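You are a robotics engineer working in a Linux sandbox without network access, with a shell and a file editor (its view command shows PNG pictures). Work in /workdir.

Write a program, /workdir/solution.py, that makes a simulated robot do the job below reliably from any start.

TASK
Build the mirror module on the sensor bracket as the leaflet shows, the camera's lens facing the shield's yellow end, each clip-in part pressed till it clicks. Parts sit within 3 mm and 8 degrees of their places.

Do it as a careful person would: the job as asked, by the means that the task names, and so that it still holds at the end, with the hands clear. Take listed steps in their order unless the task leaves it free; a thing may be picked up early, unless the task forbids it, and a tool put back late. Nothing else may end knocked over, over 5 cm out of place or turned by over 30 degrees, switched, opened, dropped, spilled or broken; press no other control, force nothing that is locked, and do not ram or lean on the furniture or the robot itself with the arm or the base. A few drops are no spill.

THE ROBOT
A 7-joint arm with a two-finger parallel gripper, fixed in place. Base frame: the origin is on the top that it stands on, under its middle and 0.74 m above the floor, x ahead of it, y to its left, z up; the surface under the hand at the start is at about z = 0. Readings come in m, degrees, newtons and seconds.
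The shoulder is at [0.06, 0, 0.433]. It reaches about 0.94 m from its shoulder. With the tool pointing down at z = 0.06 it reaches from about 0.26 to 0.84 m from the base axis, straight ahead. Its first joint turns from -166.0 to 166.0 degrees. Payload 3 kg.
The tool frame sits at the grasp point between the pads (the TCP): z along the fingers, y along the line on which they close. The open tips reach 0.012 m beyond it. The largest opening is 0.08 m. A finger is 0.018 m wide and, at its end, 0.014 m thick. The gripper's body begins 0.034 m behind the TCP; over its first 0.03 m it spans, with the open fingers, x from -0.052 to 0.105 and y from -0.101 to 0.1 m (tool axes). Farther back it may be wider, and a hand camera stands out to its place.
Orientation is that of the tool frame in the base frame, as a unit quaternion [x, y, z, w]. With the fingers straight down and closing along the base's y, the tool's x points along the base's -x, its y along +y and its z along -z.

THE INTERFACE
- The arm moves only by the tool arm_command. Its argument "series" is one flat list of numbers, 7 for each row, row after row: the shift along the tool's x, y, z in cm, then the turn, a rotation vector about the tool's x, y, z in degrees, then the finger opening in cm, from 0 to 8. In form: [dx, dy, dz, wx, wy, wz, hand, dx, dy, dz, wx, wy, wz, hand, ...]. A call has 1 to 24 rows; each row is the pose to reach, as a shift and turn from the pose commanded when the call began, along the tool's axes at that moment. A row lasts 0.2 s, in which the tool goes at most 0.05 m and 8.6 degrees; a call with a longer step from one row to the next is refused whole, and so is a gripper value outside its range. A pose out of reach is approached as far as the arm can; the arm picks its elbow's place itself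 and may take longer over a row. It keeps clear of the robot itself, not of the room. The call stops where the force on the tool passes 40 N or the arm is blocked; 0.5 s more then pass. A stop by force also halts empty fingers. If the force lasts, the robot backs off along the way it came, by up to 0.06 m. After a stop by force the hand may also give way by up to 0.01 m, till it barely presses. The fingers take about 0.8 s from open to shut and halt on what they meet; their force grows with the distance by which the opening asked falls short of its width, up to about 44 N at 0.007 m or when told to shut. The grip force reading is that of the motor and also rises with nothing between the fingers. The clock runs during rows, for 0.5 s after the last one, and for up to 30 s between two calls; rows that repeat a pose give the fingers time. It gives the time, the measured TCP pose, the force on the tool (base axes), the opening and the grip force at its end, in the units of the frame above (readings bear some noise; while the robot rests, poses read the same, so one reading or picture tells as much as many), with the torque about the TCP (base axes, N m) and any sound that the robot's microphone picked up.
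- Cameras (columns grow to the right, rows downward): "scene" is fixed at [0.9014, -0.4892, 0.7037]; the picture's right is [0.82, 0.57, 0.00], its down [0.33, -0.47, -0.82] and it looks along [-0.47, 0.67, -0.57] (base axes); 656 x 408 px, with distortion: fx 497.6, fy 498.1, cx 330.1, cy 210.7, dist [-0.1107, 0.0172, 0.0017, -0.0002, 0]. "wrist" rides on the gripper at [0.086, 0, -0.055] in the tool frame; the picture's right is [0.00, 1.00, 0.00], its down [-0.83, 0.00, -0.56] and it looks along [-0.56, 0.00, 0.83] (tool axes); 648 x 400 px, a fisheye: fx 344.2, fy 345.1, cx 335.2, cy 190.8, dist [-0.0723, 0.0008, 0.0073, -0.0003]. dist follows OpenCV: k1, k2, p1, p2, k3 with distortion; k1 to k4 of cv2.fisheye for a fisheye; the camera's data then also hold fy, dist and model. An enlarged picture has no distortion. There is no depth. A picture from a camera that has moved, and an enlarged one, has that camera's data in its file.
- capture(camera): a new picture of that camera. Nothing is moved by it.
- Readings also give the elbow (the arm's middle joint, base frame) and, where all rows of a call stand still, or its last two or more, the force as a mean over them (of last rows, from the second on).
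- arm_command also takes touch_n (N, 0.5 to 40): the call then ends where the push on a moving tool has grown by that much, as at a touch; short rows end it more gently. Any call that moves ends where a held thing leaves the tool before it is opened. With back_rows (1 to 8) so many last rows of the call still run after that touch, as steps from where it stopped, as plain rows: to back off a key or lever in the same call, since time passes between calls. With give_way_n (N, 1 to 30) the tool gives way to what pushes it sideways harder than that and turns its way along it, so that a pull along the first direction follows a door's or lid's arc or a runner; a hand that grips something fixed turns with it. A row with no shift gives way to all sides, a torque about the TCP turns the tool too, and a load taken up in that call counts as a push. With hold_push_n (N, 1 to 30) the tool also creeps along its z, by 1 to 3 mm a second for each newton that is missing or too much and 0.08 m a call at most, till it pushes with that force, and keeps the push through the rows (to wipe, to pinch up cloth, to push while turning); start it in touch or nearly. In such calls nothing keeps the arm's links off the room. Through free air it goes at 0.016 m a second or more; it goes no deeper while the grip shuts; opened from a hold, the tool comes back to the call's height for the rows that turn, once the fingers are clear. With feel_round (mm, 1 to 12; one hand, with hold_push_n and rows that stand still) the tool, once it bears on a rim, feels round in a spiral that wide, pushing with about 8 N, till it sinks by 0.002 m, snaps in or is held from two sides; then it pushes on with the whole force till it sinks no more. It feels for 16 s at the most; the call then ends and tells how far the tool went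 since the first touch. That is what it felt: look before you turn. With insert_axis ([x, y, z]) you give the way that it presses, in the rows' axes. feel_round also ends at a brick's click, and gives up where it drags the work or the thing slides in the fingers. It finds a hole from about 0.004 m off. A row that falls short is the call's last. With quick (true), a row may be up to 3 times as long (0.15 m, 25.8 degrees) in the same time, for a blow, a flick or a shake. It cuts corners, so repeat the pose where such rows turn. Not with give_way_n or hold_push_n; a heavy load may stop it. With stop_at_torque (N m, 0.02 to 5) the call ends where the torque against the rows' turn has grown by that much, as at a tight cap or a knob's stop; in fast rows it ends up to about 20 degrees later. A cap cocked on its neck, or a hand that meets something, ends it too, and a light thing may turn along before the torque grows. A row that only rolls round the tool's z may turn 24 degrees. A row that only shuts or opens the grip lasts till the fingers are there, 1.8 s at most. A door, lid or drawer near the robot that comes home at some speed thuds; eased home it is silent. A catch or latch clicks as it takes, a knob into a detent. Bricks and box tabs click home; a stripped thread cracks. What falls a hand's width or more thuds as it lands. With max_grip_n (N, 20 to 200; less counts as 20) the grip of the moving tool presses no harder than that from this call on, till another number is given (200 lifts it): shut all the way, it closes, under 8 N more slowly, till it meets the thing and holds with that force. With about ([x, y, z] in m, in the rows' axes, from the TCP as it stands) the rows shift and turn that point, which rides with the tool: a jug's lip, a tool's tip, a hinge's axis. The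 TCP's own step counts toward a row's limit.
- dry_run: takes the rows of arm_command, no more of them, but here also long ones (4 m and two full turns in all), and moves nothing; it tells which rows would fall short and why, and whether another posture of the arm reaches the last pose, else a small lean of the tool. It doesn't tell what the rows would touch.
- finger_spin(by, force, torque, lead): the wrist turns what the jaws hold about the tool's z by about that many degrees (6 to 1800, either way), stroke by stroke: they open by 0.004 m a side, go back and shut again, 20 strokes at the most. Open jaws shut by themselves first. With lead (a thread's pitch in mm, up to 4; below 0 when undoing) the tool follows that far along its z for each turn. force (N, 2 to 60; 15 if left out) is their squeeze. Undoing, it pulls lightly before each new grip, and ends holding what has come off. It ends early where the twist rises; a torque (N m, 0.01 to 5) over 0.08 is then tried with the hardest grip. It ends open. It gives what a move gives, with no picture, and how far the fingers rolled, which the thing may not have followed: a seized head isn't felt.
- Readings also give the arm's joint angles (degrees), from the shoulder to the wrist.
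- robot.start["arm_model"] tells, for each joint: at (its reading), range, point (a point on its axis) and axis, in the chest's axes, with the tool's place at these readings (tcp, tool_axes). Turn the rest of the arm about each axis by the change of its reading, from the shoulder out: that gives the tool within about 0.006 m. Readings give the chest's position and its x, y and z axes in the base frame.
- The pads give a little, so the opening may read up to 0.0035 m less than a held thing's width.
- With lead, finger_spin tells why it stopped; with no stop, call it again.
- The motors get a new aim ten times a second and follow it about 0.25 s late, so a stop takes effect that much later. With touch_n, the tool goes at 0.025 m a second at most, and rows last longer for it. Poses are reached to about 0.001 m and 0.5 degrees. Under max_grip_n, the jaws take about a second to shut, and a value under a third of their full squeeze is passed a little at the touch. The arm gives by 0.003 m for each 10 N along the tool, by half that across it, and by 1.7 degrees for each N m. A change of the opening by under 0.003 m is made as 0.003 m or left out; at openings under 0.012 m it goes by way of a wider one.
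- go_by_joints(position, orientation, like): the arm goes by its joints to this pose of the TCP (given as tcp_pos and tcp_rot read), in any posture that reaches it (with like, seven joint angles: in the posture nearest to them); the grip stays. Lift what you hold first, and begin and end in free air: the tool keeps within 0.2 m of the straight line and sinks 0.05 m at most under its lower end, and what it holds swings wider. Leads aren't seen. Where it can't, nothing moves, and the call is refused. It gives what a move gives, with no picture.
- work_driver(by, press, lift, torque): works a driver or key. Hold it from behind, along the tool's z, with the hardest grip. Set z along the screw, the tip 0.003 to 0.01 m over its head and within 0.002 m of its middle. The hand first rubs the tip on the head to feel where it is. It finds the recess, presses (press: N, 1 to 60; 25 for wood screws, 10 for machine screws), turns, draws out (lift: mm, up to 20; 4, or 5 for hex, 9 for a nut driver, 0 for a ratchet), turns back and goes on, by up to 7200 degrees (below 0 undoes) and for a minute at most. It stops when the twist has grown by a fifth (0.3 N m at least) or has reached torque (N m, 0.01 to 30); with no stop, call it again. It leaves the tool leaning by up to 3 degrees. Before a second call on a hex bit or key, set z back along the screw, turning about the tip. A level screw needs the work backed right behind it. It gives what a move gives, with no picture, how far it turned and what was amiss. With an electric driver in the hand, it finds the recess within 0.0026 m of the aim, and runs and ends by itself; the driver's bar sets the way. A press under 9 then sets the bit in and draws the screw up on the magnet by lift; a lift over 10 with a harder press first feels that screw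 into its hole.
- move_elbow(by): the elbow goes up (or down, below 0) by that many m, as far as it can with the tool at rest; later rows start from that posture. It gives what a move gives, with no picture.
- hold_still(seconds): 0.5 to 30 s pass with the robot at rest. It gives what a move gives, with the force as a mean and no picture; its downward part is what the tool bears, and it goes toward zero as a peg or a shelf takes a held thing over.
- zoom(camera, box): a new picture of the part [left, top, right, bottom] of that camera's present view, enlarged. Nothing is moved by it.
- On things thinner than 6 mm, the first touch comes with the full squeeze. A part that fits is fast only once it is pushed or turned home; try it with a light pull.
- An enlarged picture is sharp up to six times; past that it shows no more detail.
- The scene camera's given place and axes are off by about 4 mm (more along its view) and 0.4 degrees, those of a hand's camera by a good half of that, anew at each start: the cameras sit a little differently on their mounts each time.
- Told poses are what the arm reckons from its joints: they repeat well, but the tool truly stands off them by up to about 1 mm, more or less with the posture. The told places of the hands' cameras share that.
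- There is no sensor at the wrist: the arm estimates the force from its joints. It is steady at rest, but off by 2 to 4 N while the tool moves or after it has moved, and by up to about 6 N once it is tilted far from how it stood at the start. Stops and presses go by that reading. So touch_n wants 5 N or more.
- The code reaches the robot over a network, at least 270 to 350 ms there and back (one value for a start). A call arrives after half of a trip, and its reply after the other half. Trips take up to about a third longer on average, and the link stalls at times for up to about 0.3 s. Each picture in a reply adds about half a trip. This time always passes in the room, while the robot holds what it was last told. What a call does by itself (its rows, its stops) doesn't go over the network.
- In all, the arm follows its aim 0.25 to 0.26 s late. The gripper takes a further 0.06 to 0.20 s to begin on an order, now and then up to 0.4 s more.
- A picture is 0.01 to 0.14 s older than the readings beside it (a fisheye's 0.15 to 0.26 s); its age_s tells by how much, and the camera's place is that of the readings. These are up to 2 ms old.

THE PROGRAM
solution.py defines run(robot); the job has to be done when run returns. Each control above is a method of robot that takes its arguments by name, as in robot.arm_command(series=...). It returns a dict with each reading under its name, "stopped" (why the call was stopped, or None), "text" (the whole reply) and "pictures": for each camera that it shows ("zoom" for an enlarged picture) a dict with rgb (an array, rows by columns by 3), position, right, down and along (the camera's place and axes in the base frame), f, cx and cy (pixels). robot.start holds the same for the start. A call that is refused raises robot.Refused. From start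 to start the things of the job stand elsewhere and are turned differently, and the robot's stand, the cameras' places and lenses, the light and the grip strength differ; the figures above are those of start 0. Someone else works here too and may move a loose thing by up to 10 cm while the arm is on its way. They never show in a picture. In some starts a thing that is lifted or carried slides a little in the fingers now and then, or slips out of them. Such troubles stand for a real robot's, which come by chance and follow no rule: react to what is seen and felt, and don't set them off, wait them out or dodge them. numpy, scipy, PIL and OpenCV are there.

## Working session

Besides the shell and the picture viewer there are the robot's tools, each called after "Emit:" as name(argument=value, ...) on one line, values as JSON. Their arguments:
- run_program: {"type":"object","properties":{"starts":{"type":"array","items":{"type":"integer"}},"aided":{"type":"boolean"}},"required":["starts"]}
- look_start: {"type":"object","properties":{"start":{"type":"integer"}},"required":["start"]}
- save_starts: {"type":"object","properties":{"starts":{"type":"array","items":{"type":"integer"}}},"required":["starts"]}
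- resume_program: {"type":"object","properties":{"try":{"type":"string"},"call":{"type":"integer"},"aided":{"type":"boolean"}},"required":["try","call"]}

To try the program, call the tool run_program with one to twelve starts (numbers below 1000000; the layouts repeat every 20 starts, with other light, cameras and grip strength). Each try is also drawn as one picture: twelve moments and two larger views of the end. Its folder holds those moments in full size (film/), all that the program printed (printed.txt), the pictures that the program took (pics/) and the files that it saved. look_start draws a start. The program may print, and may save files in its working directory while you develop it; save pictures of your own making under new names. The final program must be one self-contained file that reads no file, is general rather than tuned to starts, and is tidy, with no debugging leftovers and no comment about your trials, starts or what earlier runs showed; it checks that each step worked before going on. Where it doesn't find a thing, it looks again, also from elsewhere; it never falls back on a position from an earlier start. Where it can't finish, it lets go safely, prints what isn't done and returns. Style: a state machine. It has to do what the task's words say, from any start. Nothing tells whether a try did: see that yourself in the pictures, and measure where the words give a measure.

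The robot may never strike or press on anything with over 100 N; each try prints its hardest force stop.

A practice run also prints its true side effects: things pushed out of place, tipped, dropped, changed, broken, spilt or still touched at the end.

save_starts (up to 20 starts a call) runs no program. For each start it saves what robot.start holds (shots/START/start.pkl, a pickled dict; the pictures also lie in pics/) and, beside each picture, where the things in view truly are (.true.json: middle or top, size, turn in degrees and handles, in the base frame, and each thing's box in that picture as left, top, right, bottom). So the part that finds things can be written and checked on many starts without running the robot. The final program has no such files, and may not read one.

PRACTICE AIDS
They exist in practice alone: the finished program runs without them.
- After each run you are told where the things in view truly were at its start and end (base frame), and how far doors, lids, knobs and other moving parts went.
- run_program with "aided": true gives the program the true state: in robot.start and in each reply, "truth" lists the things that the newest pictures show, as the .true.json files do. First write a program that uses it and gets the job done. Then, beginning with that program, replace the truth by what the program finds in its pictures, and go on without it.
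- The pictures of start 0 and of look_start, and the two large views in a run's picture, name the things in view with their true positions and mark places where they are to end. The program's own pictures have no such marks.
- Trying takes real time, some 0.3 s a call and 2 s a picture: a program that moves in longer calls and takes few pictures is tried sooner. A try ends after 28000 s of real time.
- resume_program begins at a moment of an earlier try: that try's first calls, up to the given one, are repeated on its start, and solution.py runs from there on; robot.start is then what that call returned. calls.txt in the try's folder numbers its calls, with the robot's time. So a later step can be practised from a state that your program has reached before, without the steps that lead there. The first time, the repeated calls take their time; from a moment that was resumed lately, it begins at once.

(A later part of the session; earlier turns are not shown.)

```bash
cd /workdir; ls src dev | head -100; python3 dev/lint.py
```

```text
dev:
base0.py
build.sh
cal0.pk
cal1.pk
final.sh
held.py
layouts.pk
lib.py
lint.py
log.py
map.py
mont.py
resume.sh
src_ctx3
src_ctx5
src_ctx7
sum.sh
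t1.py
t10.py
t11.py
t12.py
t13.py
t14.py
t15.py
t16.py
t17.py
t18.py
t19.py
t2.py
t20.py
t21.py
t22.py
t23.py
t24.py
t25.py
t26.py
t27.py
t28.py
t29.py
t3.py
t30.py
t31.py
t32.py
t33.py
t34.py
t35.py
t36.py
t37.py
t4.py
t5.py
t6.py
t7.py
t8.py
t9.py
x1.py
x2.py
x3.py
x4.py

src:
10_geom.py
20_shape.py
25_models.py
27_parts.py
30_fit.py
40_find.py
45_bench.py
47_hunt.py
50_arm.py
55_room.py
60_plan.py
62_route.py
70_robot.py
80_job.py
unused method View on_level
unused local travel refusal
454 133 self.pinches = pinches + [(frame, width, off_middle(places), off_middle(heights)) for frame, width, 
515 121 [(way, width, {0: cost}, {11: 0, 14: 0.1, 17.7: 0.3, 19.5: 1.2}) for way, width, cost in ((Y, 18, 0)
516 126 [(X, 28, (-6, 0, 6), (2.4, 8.5, 14.6)), (Y, 18, (-8, 0, 8), (2.4, 8.5, 14.6)), (upright(17), 17, (-8
772 123 [20, 20, 5, 3, 3, 3, 0.4, 0.4, 0.4] + [0.2, 0.2, 0.04] * len(views), (1.2, 0.8, 0.4, 0.2, 0.12))
842 124 card = cv2.morphologyEx(((self.tones["card"] > 0.5) & self.shown).astype(np.uint8), cv2.MORPH_OPEN, 
1080 127 self.distances = np.array([cv2.distanceTransform(np.uint8(~fresh[bins].any(axis=0)), cv2.DIST_L2, 3)
1125 122 apart = np.vstack([sample(distance, origin + stride * (window + shifts)) for distance in self.distan
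1137 123 return [vectors[index] @ rotations.transpose(0, 2, 1) for vectors in (shape.points - shape.middle, s
1147 123 rotations, places = (rotations[:, None] @ turns).reshape(-1, 3, 3), (places[:, None] + steps[:, :3])
1186 129 across, up = np.arange(-radius - cell, radius + cell, cell), np.arange(np.min(shape.high - shape.low
1193 123 tilts = [Rotation.align_vectors([UP], [way])[0].as_matrix() for way in globe(0 if kind.round else 2 
1205 138 fits.append(best_of(traces, kind, polish(traces, outlines, rotations[order], near[np.argmax(scores[:
1207 127 return max(*fits, best_of(traces, kind, polish(traces, outlines, turned[:, :3, :3], turned[:, :3, 3]
1288 157 JAW = Shape([prism(oblong(20, 15, at=(0, 7)), -7, 12.5), np.vstack([level(oblong(23, 9, at=(0, 11)),
1335 124 fixed = [(STAND, np.eye(4), 4), (BRACKET, self.bracket, 0.6), (LEAFLET, self.leaflet, 10), (WALL, se
1458 123 station.costs[left] = (bother[left] + 0.5 * rank + self.model.strain(low[left]) + 0.5 * self.model.s
1508 126 return plain, Station.cheapest([plain, *(self.eased(part, where, grips, angle) for angle in (12, 24)
1764 126 reply = self.robot.go_by_joints(position=tool[:3, 3].tolist(), orientation=turned.tolist(), like=pos
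2087 128 loose = sorted((part for part in self.parts if part.kind is kind and not part.seated), key=lambda pa
2101 128 near = [outline.mean(axis=0) for outline in room.bench.cartons if np.linalg.norm(outline - middle, a
2111 122 return self.search([part for part in self.parts if not part.seated and gap(part.where, self.part.whe
2135 131 starts = [middle @ about_z(angle) @ inverse(middle) @ before for angle in range(0, 1 if spins or par
2147 122 shifted = fit_freely(plan.view, [(kind.shape, where)], level_frame, (3, 3, 0.4, 0.01, 0.01, 0.01), p
2288 136 where, share = max((fit_freely(view, [(kind.shape, raised(seat, height))], raised(seat, height), (0.
2334 123 return (lambda: self.examine(part, apply(put.where, part.kind.shape.middle), 0.03)) if part.fallen e
blank before header 560
```

```bash
cd /workdir; wc -l src/*; cat src/10_geom.py src/20_shape.py src/25_models.py
```

```text
   179 src/10_geom.py
   148 src/20_shape.py
    79 src/25_models.py
   152 src/27_parts.py
   109 src/30_fit.py
   106 src/40_find.py
   257 src/45_bench.py
   180 src/47_hunt.py
    69 src/50_arm.py
    91 src/55_room.py
   239 src/60_plan.py
    95 src/62_route.py
   103 src/70_robot.py
   583 src/80_job.py
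  2390 total
"""Builds the mirror module on the sensor bracket.

The hand camera finds the bracket and the parts by fitting their drawings to the edges in its
pictures.  A state machine then fetches each part in the leaflet's order, lines it up over its
seat, presses it home and checks it.  Lengths are in metres, drawings in millimetres, angles in
degrees; a pose is a 4 x 4 matrix.
"""
import itertools
from collections import Counter, namedtuple
from functools import cached_property

import cv2
import numpy as np
from scipy.sparse import csr_matrix
from scipy.sparse.csgraph import dijkstra
from scipy.spatial import ConvexHull
from scipy.spatial.transform import Rotation

MM = 0.001
UP = np.array([0.0, 0.0, 1.0])
DOWN = np.diag([-1.0, 1.0, -1.0, 1.0])          # the tool pointing down, closing along y


# ---------------------------------------------------------------------------------------- poses

def turn(vector):
    """Rotation matrix of a rotation vector in degrees."""
    return cv2.Rodrigues(np.radians(np.asarray(vector, float)))[0]


def turn_of(matrix):
    """Rotation vector, in degrees, of a rotation matrix or a pose."""
    return Rotation.from_matrix(matrix[:3, :3]).as_rotvec(degrees=True)


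def pose(position=(0, 0, 0), rotation=None):
    out = np.eye(4)
    out[:3, 3] = position
    if rotation is not None:
        out[:3, :3] = rotation
    return out


def poses(positions, rotations=np.eye(3)):
    out = np.tile(np.eye(4), (len(positions), 1, 1))
    out[:, :3, 3], out[:, :3, :3] = positions, rotations
    return out


def about_x(angle):
    return pose(rotation=turn([angle, 0, 0]))


def about_y(angle):
    return pose(rotation=turn([0, angle, 0]))


def about_z(angle):
    return pose(rotation=turn([0, 0, angle]))


def nudge(six):
    """Pose of a shift in millimetres and a rotation vector in degrees."""
    return pose(np.asarray(six[:3]) * MM, turn(six[3:6]))


def inverse(a):
    return pose(-a[:3, :3].T @ a[:3, 3], a[:3, :3].T)


def apply(a, points):
    """Points moved by a pose; with many poses, one set of points for each."""
    if a.ndim == 3:
        return np.asarray(points, float) @ a[:, :3, :3].transpose(0, 2, 1) + a[:, None, :3, 3]
    return np.asarray(points, float) @ a[:3, :3].T + a[:3, 3]


def raised(a, height):
    return pose((0, 0, height)) @ a


def yaw_of(a):
    return np.degrees(np.arctan2(a[1, 0], a[0, 0]))


def lean_of(tools):
    """How far the fingers point away from straight down."""
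    return np.degrees(np.arccos(np.clip(-tools[..., 2, 2], -1, 1)))


def wrap(angle, period=360):
    return (angle + period / 2) % period - period / 2


def unit(vectors):
    vectors = np.asarray(vectors, float)
    return vectors / (np.linalg.norm(vectors, axis=-1, keepdims=True) + 1e-12)


def gap(a, b):
    """Distance and angle between two poses."""
    return np.linalg.norm(a[:3, 3] - b[:3, 3]), np.linalg.norm(turn_of(inverse(a) @ b))


# ------------------------------------------------------------------------------------- pictures

class View:
    """A picture with its camera.  `mount` corrects the camera's told place."""

    def __init__(self, picture, mount=None):
        self.rgb = np.ascontiguousarray(picture["rgb"])
        axes = np.array([picture["right"], picture["down"], picture["along"]], float).T
        self.told = pose(picture["position"], Rotation.from_matrix(axes).as_matrix())
        self.focal = np.array([picture["f"], picture.get("fy", picture["f"])], float)
        self.middle = np.array([picture["cx"], picture["cy"]], float)
        self.model = picture.get("model") if picture.get("dist") is not None else None
        self.dist = np.asarray(picture["dist"], float) if self.model else None
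        self.camera = self.told if mount is None else self.told @ mount
        self.hidden = None
        self._slopes = {}

    def _distort(self, xy):
        k = self.dist
        r2 = np.sum(xy * xy, axis=1, keepdims=True)
        if self.model == "fisheye":
            r = np.sqrt(r2) + 1e-12
            t = np.arctan(r)
            return xy * t * (1 + t**2 * (k[0] + t**2 * (k[1] + t**2 * (k[2] + t**2 * k[3])))) / r
        r2 = np.minimum(r2, 1.5)
        x, y = xy[:, :1], xy[:, 1:]
        skew = np.hstack([2 * k[2] * x * y + k[3] * (r2 + 2 * x * x),
                          k[2] * (r2 + 2 * y * y) + 2 * k[3] * x * y])
        return xy * (1 + r2 * (k[0] + r2 * (k[1] + r2 * k[4]))) + skew

    def pixels(self, local):
        """Pixels of points given in the camera's frame."""
        xy = local[:, :2] / np.maximum(local[:, 2:], 1e-4)
        return (self._distort(xy) if self.model else xy) * self.focal + self.middle

    def project(self, points):
        return self.pixels(apply(inverse(self.camera), np.reshape(points, (-1, 3))))

    def rays(self, pixels):
        """Unit directions, in the base frame, along which these pixels look."""
        pixels = np.asarray(pixels, float).reshape(-1, 1, 2)
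        matrix = np.array([[self.focal[0], 0, self.middle[0]], [0, self.focal[1], self.middle[1]], [0, 0, 1]])
        if self.model == "fisheye":
            xy = cv2.fisheye.undistortPoints(pixels, matrix, self.dist[:4])
        else:
            xy = cv2.undistortPoints(pixels, matrix, self.dist)
        return unit(np.c_[xy.reshape(-1, 2), np.ones(len(pixels))]) @ self.camera[:3, :3].T

    def on_level(self, pixels, height):
        """Where these pixels meet a level plane."""
        rays, eye = self.rays(pixels), self.camera[:3, 3]
        return eye + rays * ((height - eye[2]) / np.minimum(rays[:, 2], -1e-3))[:, None]

    def shows(self, pixels, margin=3):
        rows, columns = self.rgb.shape[:2]
        u, v = pixels[:, 0], pixels[:, 1]
        ok = (u >= margin) & (u < columns - 1 - margin) & (v >= margin) & (v < rows - 1 - margin)
        if self.hidden is not None:
            ok[ok] = self.hidden[v[ok].astype(int), u[ok].astype(int)] == 0
        return ok

    def slopes(self, blur):
        """The smoothed picture and its derivatives along the columns and the rows."""
        if blur not in self._slopes:
            smooth = cv2.GaussianBlur(self.rgb.astype(np.float32), (0, 0), blur)
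            self._slopes[blur] = (smooth, cv2.Sobel(smooth, cv2.CV_32F, 1, 0, scale=1 / 8),
                                  cv2.Sobel(smooth, cv2.CV_32F, 0, 1, scale=1 / 8))
        return self._slopes[blur]


def sample(image, pixels):
    """Values of an image at an array (rows, columns, 2) of pixels."""
    return cv2.remap(image, np.ascontiguousarray(pixels, np.float32), None, cv2.INTER_LINEAR,
                     borderMode=cv2.BORDER_REPLICATE)


# ------------------------------------------------------------------------------------- drawings

def oblong(width, length, radius=0.0, at=(0, 0)):
    """Corners of a rectangle, rounded with three facets where a radius is given."""
    angles = np.radians([0, 30, 60, 90] if radius else [45])
    corners = [np.array([sx * (width / 2 - radius), sy * (length / 2 - radius)])
               + radius * np.array([np.cos(a + k * np.pi / 2), np.sin(a + k * np.pi / 2)])
               for k, (sx, sy) in enumerate([(1, 1), (-1, 1), (-1, -1), (1, -1)]) for a in angles]
    return np.array(corners) + at


def circle(radius, at=(0, 0), first=0, last=360, facets=32):
    angles = np.radians(np.linspace(first, last, facets + 1))
    points = radius * np.c_[np.cos(angles), np.sin(angles)] + at
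    return points[:-1] if last - first == 360 else points


def level(outline, z):
    return np.c_[outline, np.broadcast_to(z, len(outline))]


def prism(outline, bottom, top):
    return np.vstack([level(outline, bottom), level(outline, top)])


def block(width, length, bottom, top, radius=0.0, bevel=0.0, at=(0, 0)):
    """A box with rounded upright edges and a bevel round its top."""
    body = prism(oblong(width, length, radius, at), bottom, top - bevel)
    if not bevel:
        return body
    cap = oblong(width - 2 * bevel, length - 2 * bevel, max(radius - bevel, 0.3) if radius else 0, at)
    return np.vstack([body, level(cap, top)])


def closed(points):
    return np.vstack([points, points[:1]])


def lattice(low, high, step):
    """Points, about `step` apart, on the faces of a box given by two corners."""
    counts = np.ceil(np.abs(np.subtract(high, low)) / step).astype(int)
    cells = np.array(list(np.ndindex(*counts + 1)))
    cells = cells[np.any((cells == 0) | (cells == counts), axis=1)]
    return low + np.subtract(high, low) * cells / np.maximum(counts, 1)


def faces_of(corners):
    """Planes (normal, offset) of the convex hull of some points, and its edges with their faces."""
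    hull = ConvexHull(corners)
    planes, face = [], []
    for equation in hull.equations:
        same = [k for k, plane in enumerate(planes) if plane[:3] @ equation[:3] > 0.99995]
        face.append(same[0] if same else len(planes))
        if not same:
            planes.append(equation)
    edges = []
    for k, triangle in enumerate(hull.simplices):
        for corner, other in enumerate(hull.neighbors[k]):
            if other > k and face[other] != face[k]:
                edges.append((*np.delete(triangle, corner), planes[face[k]][:3], planes[face[other]][:3]))
    return np.array(planes), edges


def crosses(planes, points, eye):
    """Which of the lines from the points to the eye pass through the convex body."""
    depth = points @ planes[:, :3].T + planes[:, 3] + 0.12 * MM
    rate = (eye - points) @ planes[:, :3].T
    with np.errstate(divide="ignore", invalid="ignore"):
        at = -depth / rate
    enters = np.where(rate < 0, at, 0).max(axis=1)
    leaves = np.where(rate >= 0, at, 1).min(axis=1)
    return np.maximum(enters, 0) < np.minimum(leaves, 1)


def beyond(points, low, high):
    """Distances of points from a box."""
    out = np.maximum(np.maximum(low - points, points - high), 0)
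    return np.sqrt(np.einsum("nj,nj->n", out, out))


class Shape:
    """Convex solids, with lines marked on their upward faces; knows which edges a camera sees."""

    def __init__(self, solids, marks=(), step=1.2, plain=()):
        self.solids = [np.asarray(s, float) * MM for s in (*solids, *plain)]
        self.corners = np.vstack([*self.solids, *[np.asarray(m, float) * MM for m in marks]])
        self.planes, edges, first = [], [], 0
        for k, solid in enumerate(self.solids):
            planes, own = faces_of(solid)
            self.planes.append(planes)
            if k < len(solids):
                edges += [(a + first, b + first, m, n, m @ n < 0.82) for a, b, m, n in own]
            first += len(solid)
        for mark in marks:
            edges += [(first + k, first + k + 1, UP, UP, True) for k in range(len(mark) - 1)]
            first += len(mark)
        ends, share, normals, sharp = [], [], [], []
        for a, b, m, n, crease in edges:
            count = int(round(np.linalg.norm(self.corners[a] - self.corners[b]) / (step * MM) + 0.1))
            ends += [(a, b)] * count
            share += [(k + 0.5) / count for k in range(count)]
            normals += [(m, n)] * count
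            sharp += [crease] * count
        self.ends, self.share = np.array(ends), np.array(share)[:, None]
        self.normals, self.sharp = np.array(normals), np.array(sharp)
        a, b = self.corners[self.ends[:, 0]], self.corners[self.ends[:, 1]]
        self.points, self.tangents = a + (b - a) * self.share, unit(b - a)
        body = np.vstack(self.solids)
        self.hull = body[ConvexHull(body).vertices]
        self.low, self.high = body.min(axis=0), body.max(axis=0)
        self.middle = (self.low + self.high) / 2
        self.size = np.linalg.norm(self.hull - self.middle, axis=1).max()
        self.bounds = [(solid.min(axis=0), solid.max(axis=0)) for solid in self.solids]

    def grown(self, margin):
        """The hull, enlarged by about this much."""
        return self.middle + (self.hull - self.middle) * (1 + margin / self.size)

    def hides(self, points, eye):
        out = np.zeros(len(points), bool)
        for planes in self.planes:
            out[~out] = crosses(planes, points[~out], eye)
        return out

    def seen_from(self, eye):
        """Indices of the edge points in sight of an eye given in the shape's frame."""
        facing = np.einsum("nkj,nj->nk", self.normals, unit(eye - self.points)) > 0.02
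        index = np.flatnonzero((facing[:, 0] ^ facing[:, 1]) | (facing.all(axis=1) & self.sharp))
        return index[~self.hides(self.points[index], eye)]

    def outline_from(self, eye):
        """Indices of the edge points with nothing of the shape before or behind them."""
        facing = np.einsum("nkj,nj->nk", self.normals, eye - self.points) > 0
        index = np.flatnonzero(facing[:, 0] ^ facing[:, 1])
        return index[~self.hides(2 * self.points[index] - eye, eye)]

    def distance(self, points, radii, limit):
        """How far balls, given in the shape's frame, stay from it; no more than `limit` is told."""
        out = np.full(len(points), limit)
        index = np.flatnonzero(beyond(points, self.low, self.high) - radii < limit)
        for bounds, planes in zip(self.bounds, self.planes) if len(index) else ():
            boxed = beyond(points[index], *bounds)
            close = boxed - radii[index] < out[index]
            near = index[close]
            flat = np.max(points[near] @ planes[:, :3].T + planes[:, 3], axis=1)
            out[near] = np.minimum(out[near], np.where(flat > 0, np.maximum(flat, boxed[close]), flat) - radii[near])
        return out


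def rounded(width, length, height, radius, bevel):
    """A box standing at z = 0 that is bevelled round its top and its foot."""
    foot = level(oblong(width - 2 * bevel, length - 2 * bevel, radius - bevel), 0)
    return np.vstack([block(width, length, bevel, height, radius, bevel), foot])


def puck(radius, height):
    return np.vstack([level(circle(radius - 1), 0), prism(circle(radius), 1, height - 1),
                      level(circle(radius - 1), height)])


def label(outline, z):
    return closed(level(outline, z + 0.15))


def pocket(width, length, height, at):
    """The four walls, with their lead-in, round a seat of the bracket."""
    section = [(3, 0), (3, height), (1.5, height), (0, height - 1.5), (0, 0)]
    rings = np.array([level(oblong(width + 2 * out, length + 2 * out, 0, at), DECK + z) for out, z in section])
    return [np.vstack([rings[:, k], rings[:, (k + 1) % 4]]) for k in range(4)]


DECK = 22.0                 # height of the bracket's upper face
CAMERA_AT, SHIELD_AT, HUMIDITY_AT, LENS_AT, BUTTON_AT = (-43, -2), (-43, 55), (43, -8), (43, 48), (0, -72)


def draw_bracket():
    solids = [block(219.6, 223.6, 0, 9.4), block(159.9, 191.9, DECK - 3.2, DECK - 0.1, 14),
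              block(24, 16, DECK, DECK + 11, 2.5, 1.8, BUTTON_AT),
              *pocket(36.6, 42.6, 7, CAMERA_AT), *pocket(36.6, 32.6, 5, SHIELD_AT),
              *pocket(28.6, 18.6, 6, HUMIDITY_AT)]
    solids += [block(49, 4, DECK, DECK + 7, 1.8, 1.5, (x, y)) for x in (-43, 43) for y in (-34.6, 84.6)]
    solids += [block(26.2, 22.2, DECK, DECK + 5, at=(x, -67.5)) for x in (-85.1, 85.1)]
    plain = [block(9, 9, DECK, DECK + 10, at=(x, -67.5)) for x in (-88, 88)]
    marks = [closed(level(circle(12, LENS_AT), DECK))]
    for side in (0, 180):
        marks += [level(circle(r, LENS_AT, side - 48, side + 48, 8), DECK + 18) for r in (21.8, 23.5)]
        for first in (side - 48, side - 16, side + 16):
            outer, ledge, rim = (circle(r, LENS_AT, first, first + 32, 2) for r in (23.4, 16.4, 20.4))
            plain.append(np.vstack([prism(outer, DECK, DECK + 17.9), prism(ledge, DECK, DECK + 10),
                                    level(rim, DECK + 16)]))
    return Shape(solids, marks, 2.0, plain)


def draw_camera():
    barrel = [[x, y, z + 15] for y in (21, 29) for x, z in circle(6.4, facets=20)]
    fins = [block(1.6, 25, 22, 23.9, at=(x, -4.3)) for x in range(-12, 13, 6)]
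    return Shape([rounded(36, 42, 22.1, 2.1, 1), barrel, *fins], [label(oblong(24, 8.1, 0, (0, 15)), 22.1)])


def draw_shield():
    def wedge(outline, top=None):
        slope = 16 + outline[:, 1] * 10 / 32
        return np.vstack([level(outline, slope), level(outline, 0 if top is None else top)])
    ribs = [wedge(oblong(32, 0.9, 0, (0, y)), 16.7 + y * 10 / 32) for y in range(-4, 13, 4)]
    return Shape([wedge(oblong(36.05, 32.05)), wedge(oblong(30, 7, 0, (0, -12.5)), 13.25), *ribs])


def draw_stem():
    return Shape([block(33.6, 25.6, 0, 11.1), block(33.6, 25.6, 11.1, 18, 2, 3), block(18, 16, 18, 48, 4.8),
                  block(26, 21.2, 48, 52, 3.6), block(16, 12, 52, 61, 2, 1.8)])


BRACKET = draw_bracket()
CAMERA = draw_camera()
SHIELD = draw_shield()
STEM = draw_stem()
HUMIDITY = Shape([rounded(28, 18, 17, 2, 1)], [label(oblong(2.1, 10.1, 0, (x, 0)), 17) for x in range(-8, 9, 4)], 0.8)
LENS = Shape([puck(16, 12)], step=0.8)
LIGHT = Shape([puck(20, 16)], [label(circle(14), 16)], 1.0)
COVER = Shape([block(56, 130, 0, 36, 4.2, 3)],
              [label(oblong(32.1, 2.5, 0, (0, y)), 36) for y in range(-30, 31, 10)], 1.6)
HEAD = Shape([np.vstack([block(210, 56, 7, 26, 20, 1.7), level(oblong(196, 42, 13), 0)])],
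             [label(oblong(202, 48, 16), 26)], 2.0)

CUBE = Shape([block(100, 100, 0, 100)], step=2)
LEAFLET = Shape([np.array([[x, y, z] for x in (-211, 211) for y, z in ((-97, 0), (40, 266), (97, 0))])], step=10)
```

```bash
cd /workdir; cat src/27_parts.py src/30_fit.py src/40_find.py
```

```text
# ------------------------------------------------------------------------------------ the parts

PAD = 3 * MM                # the middle of the pads lies this far beyond the TCP
X, Y = about_z(-90), np.eye(4)          # frames whose y is the line along which the jaws close


def upright(height):
    """The same for closing on a part's foot and top."""
    return pose((0, 0, height / 2 * MM)) @ about_x(90)


class Grips(namedtuple("Grips", "tools widths spans costs")):
    """Poses of the tool in a part's frame, each with the part's width between the pads, the width
    that the fingers have to pass, and a cost."""

    @classmethod
    def listed(cls, rows):
        return cls(*map(np.array, zip(*rows)))

    @classmethod
    def of(cls, shape, pinches):
        """`pinches` are (frame, width, {place along the face: cost}, {height: cost})."""
        found = []
        for frame, width, places, heights in pinches:
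            span = max(width * MM, np.ptp(apply(inverse(frame), shape.hull)[:, 1]))
            for (along, cost), (height, more) in itertools.product(places.items(), heights.items()):
                pads = frame @ pose((-along * MM, 0, height * MM))
                for pitch, side in itertools.product(np.arange(0, 360, 6), (0, 180)):
                    tool = pads @ about_y(pitch) @ about_z(side) @ DOWN @ pose((0, 0, -PAD))
                    found.append((tool, width * MM, span, cost + more))
        return cls.listed(found)


class Kind:
    """What the leaflet and the drawings tell of a part.  `turns` is the number of ways round that
    it fits, `depth` how far it sinks into its seat and `lever` how far off its middle it may be
    pressed.  It comes upright or in one of the `lying` ways; to be turned over it may also be put
    in the `tumbled` ways and held by `spare` pinches."""

    def __init__(self, name, shape, tone, turns, depth, pinches, spare, tumbled=(), lying=(), clicks=True, lever=20):
        self.name, self.shape, self.tone, self.clicks = name, shape, tone, clicks
        self.turns = [about_z(360 * k / turns) for k in range(turns)]
        self.round = turns > 4
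        self.depth, self.lever = depth * MM, lever * MM
        self.grips = Grips.of(shape, pinches)
        self.pinches = pinches + [(frame, width, off_middle(places), off_middle(heights)) for frame, width, places, heights in spare]
        self.rests = [self.resting(rotation) for rotation in (np.eye(4), *lying)]
        self.all_rests = self.rests + [self.resting(rotation) for rotation in tumbled]
        self.radius = np.linalg.norm((shape.hull - shape.middle)[:, :2], axis=1).max()

    @cached_property
    def all_grips(self):
        return Grips.of(self.shape, self.pinches)

    def resting(self, rotation):
        """The part turned like this and set down, its middle over the origin."""
        middle = apply(rotation, self.shape.middle)
        return pose((-middle[0], -middle[1], -apply(rotation, self.shape.hull)[:, 2].min())) @ rotation

    def at_rest(self, where):
        """The pose, of those in which the part comes, that is all but the same as this one; or None."""
        for rest, way_round in itertools.product(self.rests, self.turns):
            turned = where @ way_round @ inverse(rest)
            exact = pose(turned[:3, 3] * [1, 1, 0]) @ about_z(yaw_of(turned)) @ rest
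            if self.alike(exact, where, 2 * MM, 4):
                return exact
        return None

    def askew(self, tools):
        """Which of these poses of the tool hold the part too far off its middle to press it home."""
        return np.linalg.norm(apply(tools, [[0, 0, PAD]])[..., 0, :2], axis=-1) > self.lever

    def apart(self, a, b):
        """Distance of the part's middle and least angle between two of its poses."""
        distance = np.linalg.norm(apply(a, self.shape.middle) - apply(b, self.shape.middle))
        if self.round:
            return distance, np.degrees(np.arccos(np.clip(a[:3, 2] @ b[:3, 2], -1, 1)))
        return distance, min(gap(a @ way_round, b)[1] for way_round in self.turns)

    def alike(self, a, b, distance, angle):
        return np.all(np.less(self.apart(a, b), (distance, angle)))


def both_ways(costs):
    return {sign * along: cost for along, cost in costs.items() for sign in (1, -1)}


def off_middle(places):
    """Costs of some places for a spare pinch: the nearer to an edge, the higher."""
    return {place: 1.5 + 2 * abs(place - np.mean(places)) / max(np.ptp(places), 1) for place in places}


ON_SIDE, ON_END, FACE_DOWN = about_y(90), about_x(90), about_x(180)

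LANE_CAMERA = Kind(
    "lane camera", CAMERA, "grey", 1, 7,
    [(X, 36, {0: 0, 10: 1.5, -10: 1.5}, {12: 0, 18: 0.1, 21: 0.8}), (pose((0, 4 * MM, 0)), 50, {0: 4}, {15: 0})],
    [(X, 36, (-16, 0, 16), (4, 11, 18)), (upright(23.9), 23.9, (-12, 0, 12), (-6, 4, 14))],
    [ON_END, FACE_DOWN, ON_SIDE, about_y(-90)])
GLARE_SHIELD = Kind(
    "glare shield", SHIELD, "dark", 1, 5,
    [(X, 36, {3: 0, 8: 0.8}, {12: 0, 16: 0.1, 19: 0.9}), (Y, 32, {0: 2}, {11: 0, 15: 0.5})],
    [(X, 36, (-11, -3, 4, 12), (3, 8, 13)), (Y, 32, (-13, 0, 13), (3, 8, 14))],
    [ON_END, about_x(-90), about_x(165.4), ON_SIDE, about_y(-90)])
HUMIDITY_SENSOR = Kind(
    "humidity sensor", HUMIDITY, "blue", 2, 6,
    [(way, width, {0: cost}, {11: 0, 14: 0.1, 17.7: 0.3, 19.5: 1.2}) for way, width, cost in ((Y, 18, 0), (X, 28, 0.4))],
    [(X, 28, (-6, 0, 6), (2.4, 8.5, 14.6)), (Y, 18, (-8, 0, 8), (2.4, 8.5, 14.6)), (upright(17), 17, (-8, 0, 8), (-5, 0, 5))],
    [ON_END, ON_SIDE, FACE_DOWN])
SENSOR_LENS = Kind(
    "sensor lens", LENS, "orange", 24, 18,
    [(X, 32, {0: 0}, {11.2: 0, 14.6: 0.8})],
    [(X, 32, (-4, 0, 4), (6, 11.2, 14.6)), (upright(12), 12, (0,), (-10, 0, 10))],
    [ON_END], clicks=False)
LIGHT_SENSOR = Kind(
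    "light sensor", LIGHT, "dark", 24, 6,
    [(X, 40, {0: 0}, {11.2: 0, 14.6: 0.4, 17.5: 2})],
    [(X, 40, (-4, 0, 4), (1.4, 8, 14.6)), (upright(16), 16, (0,), (-13, 0, 13))],
    [ON_END, FACE_DOWN])
SENSOR_COVER = Kind(
    "sensor cover", COVER, "dark", 2, 7,
    [(X, 56, both_ways({0: 0, 15: 1, 35: 3, 52: 5}), {20: 0.2, 27: 0, 31: 0.5})],
    [(X, 56, (-54, -20, 20, 54), (7, 18)), (upright(36), 36, (-20, 20), (-54, 0, 54))],
    [ON_END, ON_SIDE, FACE_DOWN])
MIRROR_STEM = Kind(
    "mirror stem", STEM, "dark", 2, 11,
    [(X, 18, both_ways({0: 0, 4: 0.5, 9: 2}), {33: 0}), (Y, 16, {0: 0.2}, {33: 0}),
     (X, 26, {0: 1}, {50: 0}), (Y, 21.2, {0: 1}, {50: 0}),
     (X, 33.6, both_ways({0: 2, 5: 2.5}), {8: 0}), (upright(61), 61, {0: 3}, both_ways({0: 0, 4: 0.5, 7: 1.5}))],
    [(Y, 25.6, (-10, 0, 10), (6,))],
    lying=[about_x(93), about_y(95)])
MIRROR_HEAD = Kind(
    "mirror head", HEAD, "dark", 2, 9,
    [(Y, 56, both_ways({0: 0, 25: 1, 55: 3, 78: 5}), {16: 0, 20: 0.4})],
    [(Y, 56, (-86, -30, 30, 86), (10, 16)), (upright(26), 26, (-88, -30, 30, 88), (-16, 16))],
    [ON_SIDE, ON_END, FACE_DOWN], lever=6)

LEAFLET_STEPS = [(LANE_CAMERA, CAMERA_AT, DECK), (GLARE_SHIELD, SHIELD_AT, DECK),
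                 (HUMIDITY_SENSOR, HUMIDITY_AT, DECK), (SENSOR_LENS, LENS_AT, DECK),
                 (LIGHT_SENSOR, LENS_AT, DECK + 12), (SENSOR_COVER, (-43, 25), DECK),
                 (SENSOR_COVER, (43, 25), DECK), (MIRROR_STEM, BUTTON_AT, DECK),
                 (MIRROR_HEAD, BUTTON_AT, DECK + 52)]


class Part:
    """One of the loose things.  `where` is None while its place isn't known; a part counts as
    `fallen` from when it is lost till it is seen to lie on the bench in the way that it came."""

    def __init__(self, kind):
        self.kind, self.where, self.seated, self.fallen = kind, None, False, False

# --------------------------------------------------------------------------------- edge fitting

class Sight:
    """One shape in one view.  `place(values)` gives its pose in the camera's frame; `others` are
    (shape, pose in the base frame) that may stand in front of it."""

    def __init__(self, view, shape, place, others=()):
        self.view, self.shape, self.place, self.others = view, shape, place, others

    def pixels(self, values, index):
        return self.view.pixels(apply(self.place(values), self.shape.points[index]))

    def in_sight(self, values, most):
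        local = self.place(values)
        index = self.shape.seen_from(np.linalg.inv(local)[:3, 3])
        index = index[apply(local, self.shape.points[index])[:, 2] > 0.02]
        index = index[self.view.shows(self.pixels(values, index))]
        if len(index) > most:
            index = index[np.linspace(0, len(index) - 1, most).astype(int)]
        for shape, where in self.others:
            back = inverse(where) @ self.view.camera
            index = index[~shape.hides(apply(back @ local, self.shape.points[index]), back[:3, 3])]
        return index

    def probe(self, values, reach, most=700):
        """Looks across each visible edge, `reach` mm to either side.  Gives the offsets (mm) and
        strengths of the picture's edges there, and how each offset follows the values."""
        index = self.in_sight(values, most)
        if len(index) < 2:
            return np.zeros((0, PEAKS)), np.zeros((0, PEAKS)), np.zeros((0, len(values))), np.zeros(0)
        local = self.place(values)
        points = apply(local, self.shape.points[index])
        at = self.view.pixels(points)
        along = unit(self.view.pixels(points + self.shape.tangents[index] @ local[:3, :3].T * 1e-4) - at)
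        across = along[:, ::-1] * [-1, 1]
        scale = self.view.focal[0] * MM / np.median(points[:, 2])
        rates = np.stack([np.sum((self.pixels(values + step, index) - at) * across, axis=1) / 0.01
                          for step in np.eye(len(values)) * 0.01], axis=1) / scale
        offsets, strengths = edges_across(self.view, at, across, reach * scale, 1.5 if scale > 5 else 0.9)
        return offsets / scale, strengths, rates, np.full(len(index), 1 / scale)


PEAKS = 8


def edges_across(view, at, across, reach, blur):
    """The strongest edges of a picture on short lines: their offsets and strengths (0 to 1)."""
    half = int(reach) + 3
    steps = np.arange(-half, half + 1, dtype=np.float32)
    line = at[:, None] + across[:, None] * steps[None, :, None]
    smooth, du, dv = (sample(image, line) for image in view.slopes(blur))
    nu, nv = across[:, None, :1], across[:, None, 1:]
    slope = np.linalg.norm(du * nu + dv * nv, axis=2)
    askew = np.linalg.norm(dv * nu - du * nv, axis=2)
    contrast = np.maximum(slope - askew - 0.35 / blur**2, 0) * blur / (smooth.mean(axis=2) + 40)
    left, mid, right = slope[:, :-2], slope[:, 1:-1], slope[:, 2:]
    strength = np.where((mid > left) & (mid >= right), contrast[:, 1:-1], 0)
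    strength = strength**2 / (strength**2 + 0.022**2)
    offset = steps[1:-1] + np.clip((right - left) / np.maximum(2 * (2 * mid - left - right), 1e-6), -0.5, 0.5)
    pad = ((0, 0), (0, max(0, PEAKS - strength.shape[1])))
    strength, offset = np.pad(strength, pad), np.pad(offset, pad)
    best = np.argpartition(-strength, PEAKS - 1, axis=1)[:, :PEAKS]
    return np.take_along_axis(offset, best, 1), np.take_along_axis(strength, best, 1)


def probe_all(sights, values, reach, most=700):
    return [np.concatenate(column) for column in zip(*[s.probe(values, reach, most) for s in sights])]


def sweep(sights, values, spans, reach, cells=11):
    """Tries a grid of changes to the values, within `spans`, and gives the best."""
    offsets, strengths, rates, pixel = probe_all(sights, values, reach, 260)
    if len(offsets) < 10:
        return values
    axes = [np.linspace(-span, span, cells) if span else [0.0] for span in spans]
    trials = np.array(list(itertools.product(*axes)))
    width = max(reach / cells * 0.55, np.median(pixel))
    bins = np.linspace(-reach, reach, 81)
    table = np.max(strengths[:, None] * np.exp(-0.5 * ((bins[None, :, None] - offsets[:, None]) / width)**2), axis=2)
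    table[:, [0, -1]] = 0
    cell = np.clip(np.rint((trials @ rates.T + reach) / (2 * reach) * 80), 0, 80).astype(int)
    return values + trials[np.argmax(table[np.arange(len(table)), cell].sum(axis=1))]


def settle(sights, values, spread, widths=(0.8, 0.4, 0.2, 0.12), prior=None):
    """Robust least squares on the edges.  `spread` tells how far each value may be from `prior`.
    Gives the values and the share of the drawing's visible edges that the pictures bear out."""
    values = np.array(values, float)
    prior = np.zeros(len(values)) if prior is None else prior
    stiffness = np.diag(1 / np.asarray(spread, float)**2)
    share = 0.0
    for width in widths:
        offsets, strengths, rates, pixel = probe_all(sights, values, 3 * width + 0.3)
        if len(offsets) < 10:
            return values, 0.0
        sigma = np.maximum(width, 0.6 * pixel)[:, None]
        rows, change = np.arange(len(offsets)), np.zeros(len(values))
        for _ in range(6):
            miss = offsets - (rates @ change)[:, None]
            weights = strengths * np.exp(-0.5 * (miss / sigma)**2)
            best = np.argmax(weights, axis=1)
            weight = weights[rows, best] / (3 * sigma[:, 0])**2
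            change = np.linalg.solve((rates.T * weight) @ rates + stiffness,
                                     (rates.T * weight) @ offsets[rows, best] + stiffness @ (prior - values))
        values = values + change
        share = float(np.mean(np.max(strengths * (np.abs(miss) < 2 * sigma), axis=1)))
    return values, share


# ------------------------------------------------------------------------ finding the bracket

def plan_view(view, height, cell, reach=1.0):
    """A picture laid onto a level plane round the robot: [x, y] cells, and which ones it shows."""
    axis = np.arange(-reach, reach, cell)
    grid = np.stack([*np.meshgrid(axis, axis, indexing="ij"), np.full((len(axis),) * 2, height)], axis=-1)
    local = apply(inverse(view.camera), grid.reshape(-1, 3))
    pixels = view.pixels(local)
    shown = view.shows(pixels) & (local[:, 2] > 0.45 * np.linalg.norm(local, axis=1))
    return sample(view.slopes(0.9)[0], pixels.reshape(len(axis), -1, 2)), shown.reshape(len(axis), -1), axis


def greenness(rgb):
    logs = np.log(rgb + 8.0)
    return logs[..., 1] - (logs[..., 0] + logs[..., 2]) / 2


def bracket_guesses(view, count=3):
    """Likely poses of the bracket, but for half a turn: a green rim round a grey plate."""
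    cell = 0.005
    (low, shown, axis), (high, _, _) = plan_view(view, 0.01, cell), plan_view(view, DECK * MM, cell)
    neutral = np.median(greenness(low)[shown]) if shown.any() else 0
    low, high = (np.where(shown, np.clip(greenness(m) - neutral, -0.15, 0.3), 0).astype(np.float32)
                 for m in (low, high))
    x, y = np.meshgrid(*[np.arange(-34, 35) * cell / MM] * 2, indexing="ij")
    scores, yaws = [], np.arange(0, 180, 5)
    for yaw in yaws:
        c, s = np.cos(np.radians(yaw)), np.sin(np.radians(yaw))
        u, v = np.abs(c * x + s * y), np.abs(c * y - s * x)
        rim = (u < 108) & (v < 110) & ((u > 84) | (v > 100))
        plate, beyond = (u < 74) & (v < 90), (u < 130) & (v < 132) & ((u > 116) | (v > 118))
        inside, green, outside = (cv2.filter2D(m, -1, (k / k.sum()).astype(np.float32))
                                  for m, k in ((high, plate), (low, rim), (low, beyond)))
        scores.append(np.minimum(green - inside, green - outside) + 0.3 * (green - inside))
    best, which = np.max(scores, axis=0), np.argmax(scores, axis=0)
    best[np.hypot(*np.meshgrid(axis, axis)) > 0.85] = 0
    guesses = []
    for _ in range(count):
        i, j = np.unravel_index(np.argmax(best), best.shape)
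        if best[i, j] > 0.05:
            guesses.append(pose((axis[i], axis[j], 0)) @ about_z(yaws[which[i, j]]))
        best[max(i - 20, 0):i + 20, max(j - 20, 0):j + 20] = 0
    return guesses


def slid(start, values):
    """A pose slid and turned on the table by (x, y in mm, yaw) about its own origin."""
    return pose(start[:3, 3] + [values[0] * MM, values[1] * MM, 0], turn([0, 0, values[2]]) @ start[:3, :3])


def fit_on_table(view, shape, start, reach, swing, others=(), finest=0.12):
    """Pose of a thing that rests as `start` has it, within `reach` mm and `swing` degrees of it."""
    back = inverse(view.camera)
    sights = [Sight(view, shape, lambda v: back @ slid(start, v), others)]
    lever = np.linalg.norm(shape.high - shape.low) / 2 / MM
    values = np.zeros(3)
    while reach > 1:
        values = sweep(sights, values, (reach, reach, swing), 1.3 * reach + np.radians(swing) * lever)
        reach, swing = reach / 3, swing / 3
    widths = [w for w in (0.8, 0.4, 0.2, 0.12) if w >= finest]
    values, share = settle(sights, values, (10, 10, 20), widths, prior=values)
    return slid(start, values), share


def fit_freely(view, things, about, spread, others):
    """How some things, (shape, pose), have to shift and turn together about a pose to match a picture."""
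    def placer(where):
        return lambda values: back @ nudge(values) @ inverse(about) @ where

    back = inverse(view.camera) @ about
    sights = [Sight(view, shape, placer(where), [*others, *things[:k], *things[k + 1:]])
              for k, (shape, where) in enumerate(things)]
    values, share = settle(sights, np.zeros(6), spread)
    return about @ nudge(values), share


def fit_held(view, shape, tool, in_hand, hand):
    """Pose, in the tool's frame, of a part that may have slid or swung between the pads."""
    pads = pose((0, 0, PAD))
    back, start = inverse(view.camera) @ tool @ pads, inverse(pads) @ in_hand
    sights = [Sight(view, shape, lambda v: back @ nudge(v) @ start, hand)]
    lever = np.linalg.norm(shape.high - shape.low) / 2 / MM
    spread = (2, 0.4, 2, 0.6, 3, 0.6)
    fits = [settle(sights, np.zeros(6), spread)]
    for swing in (0, -8, 8, -18, 18):
        values = np.array([0, 0, 2, 0, swing, 0.0])
        for scale in (1, 0.3):
            values = sweep(sights, values, scale * np.array([7, 0, 7, 0, 6, 0]), scale * (9 + 0.1 * lever))
        fits.append(settle(sights, values, spread, prior=values))
    values, share = max(fits, key=lambda fit: fit[1] - 0.004 * np.linalg.norm(fit[0][:3]) - 0.006 * abs(fit[0][4]))
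    return pads @ nudge(values) @ start, share


def calibrate(views, rough, others):
    """The bracket's pose and the camera's mount, from views of the bracket and its rough pose in each."""
    bracket = rough[0]

    def placer(view, k):
        return lambda v: inverse(view.told @ nudge(v[3:9])) @ slid(bracket, v[:3] + v[9 + 3 * k:12 + 3 * k])

    sights = [Sight(view, BRACKET, placer(view, k), hand) for k, (view, hand) in enumerate(zip(views, others))]
    own = [[*(where - bracket)[:2, 3] / MM, wrap(yaw_of(where) - yaw_of(bracket))] for where in rough]
    values, share = settle(sights, np.r_[np.zeros(9), np.ravel(own)],
                           [20, 20, 5, 3, 3, 3, 0.4, 0.4, 0.4] + [0.2, 0.2, 0.04] * len(views), (1.2, 0.8, 0.4, 0.2, 0.12))
    return slid(bracket, values[:3]), nudge(values[3:9]), share
```

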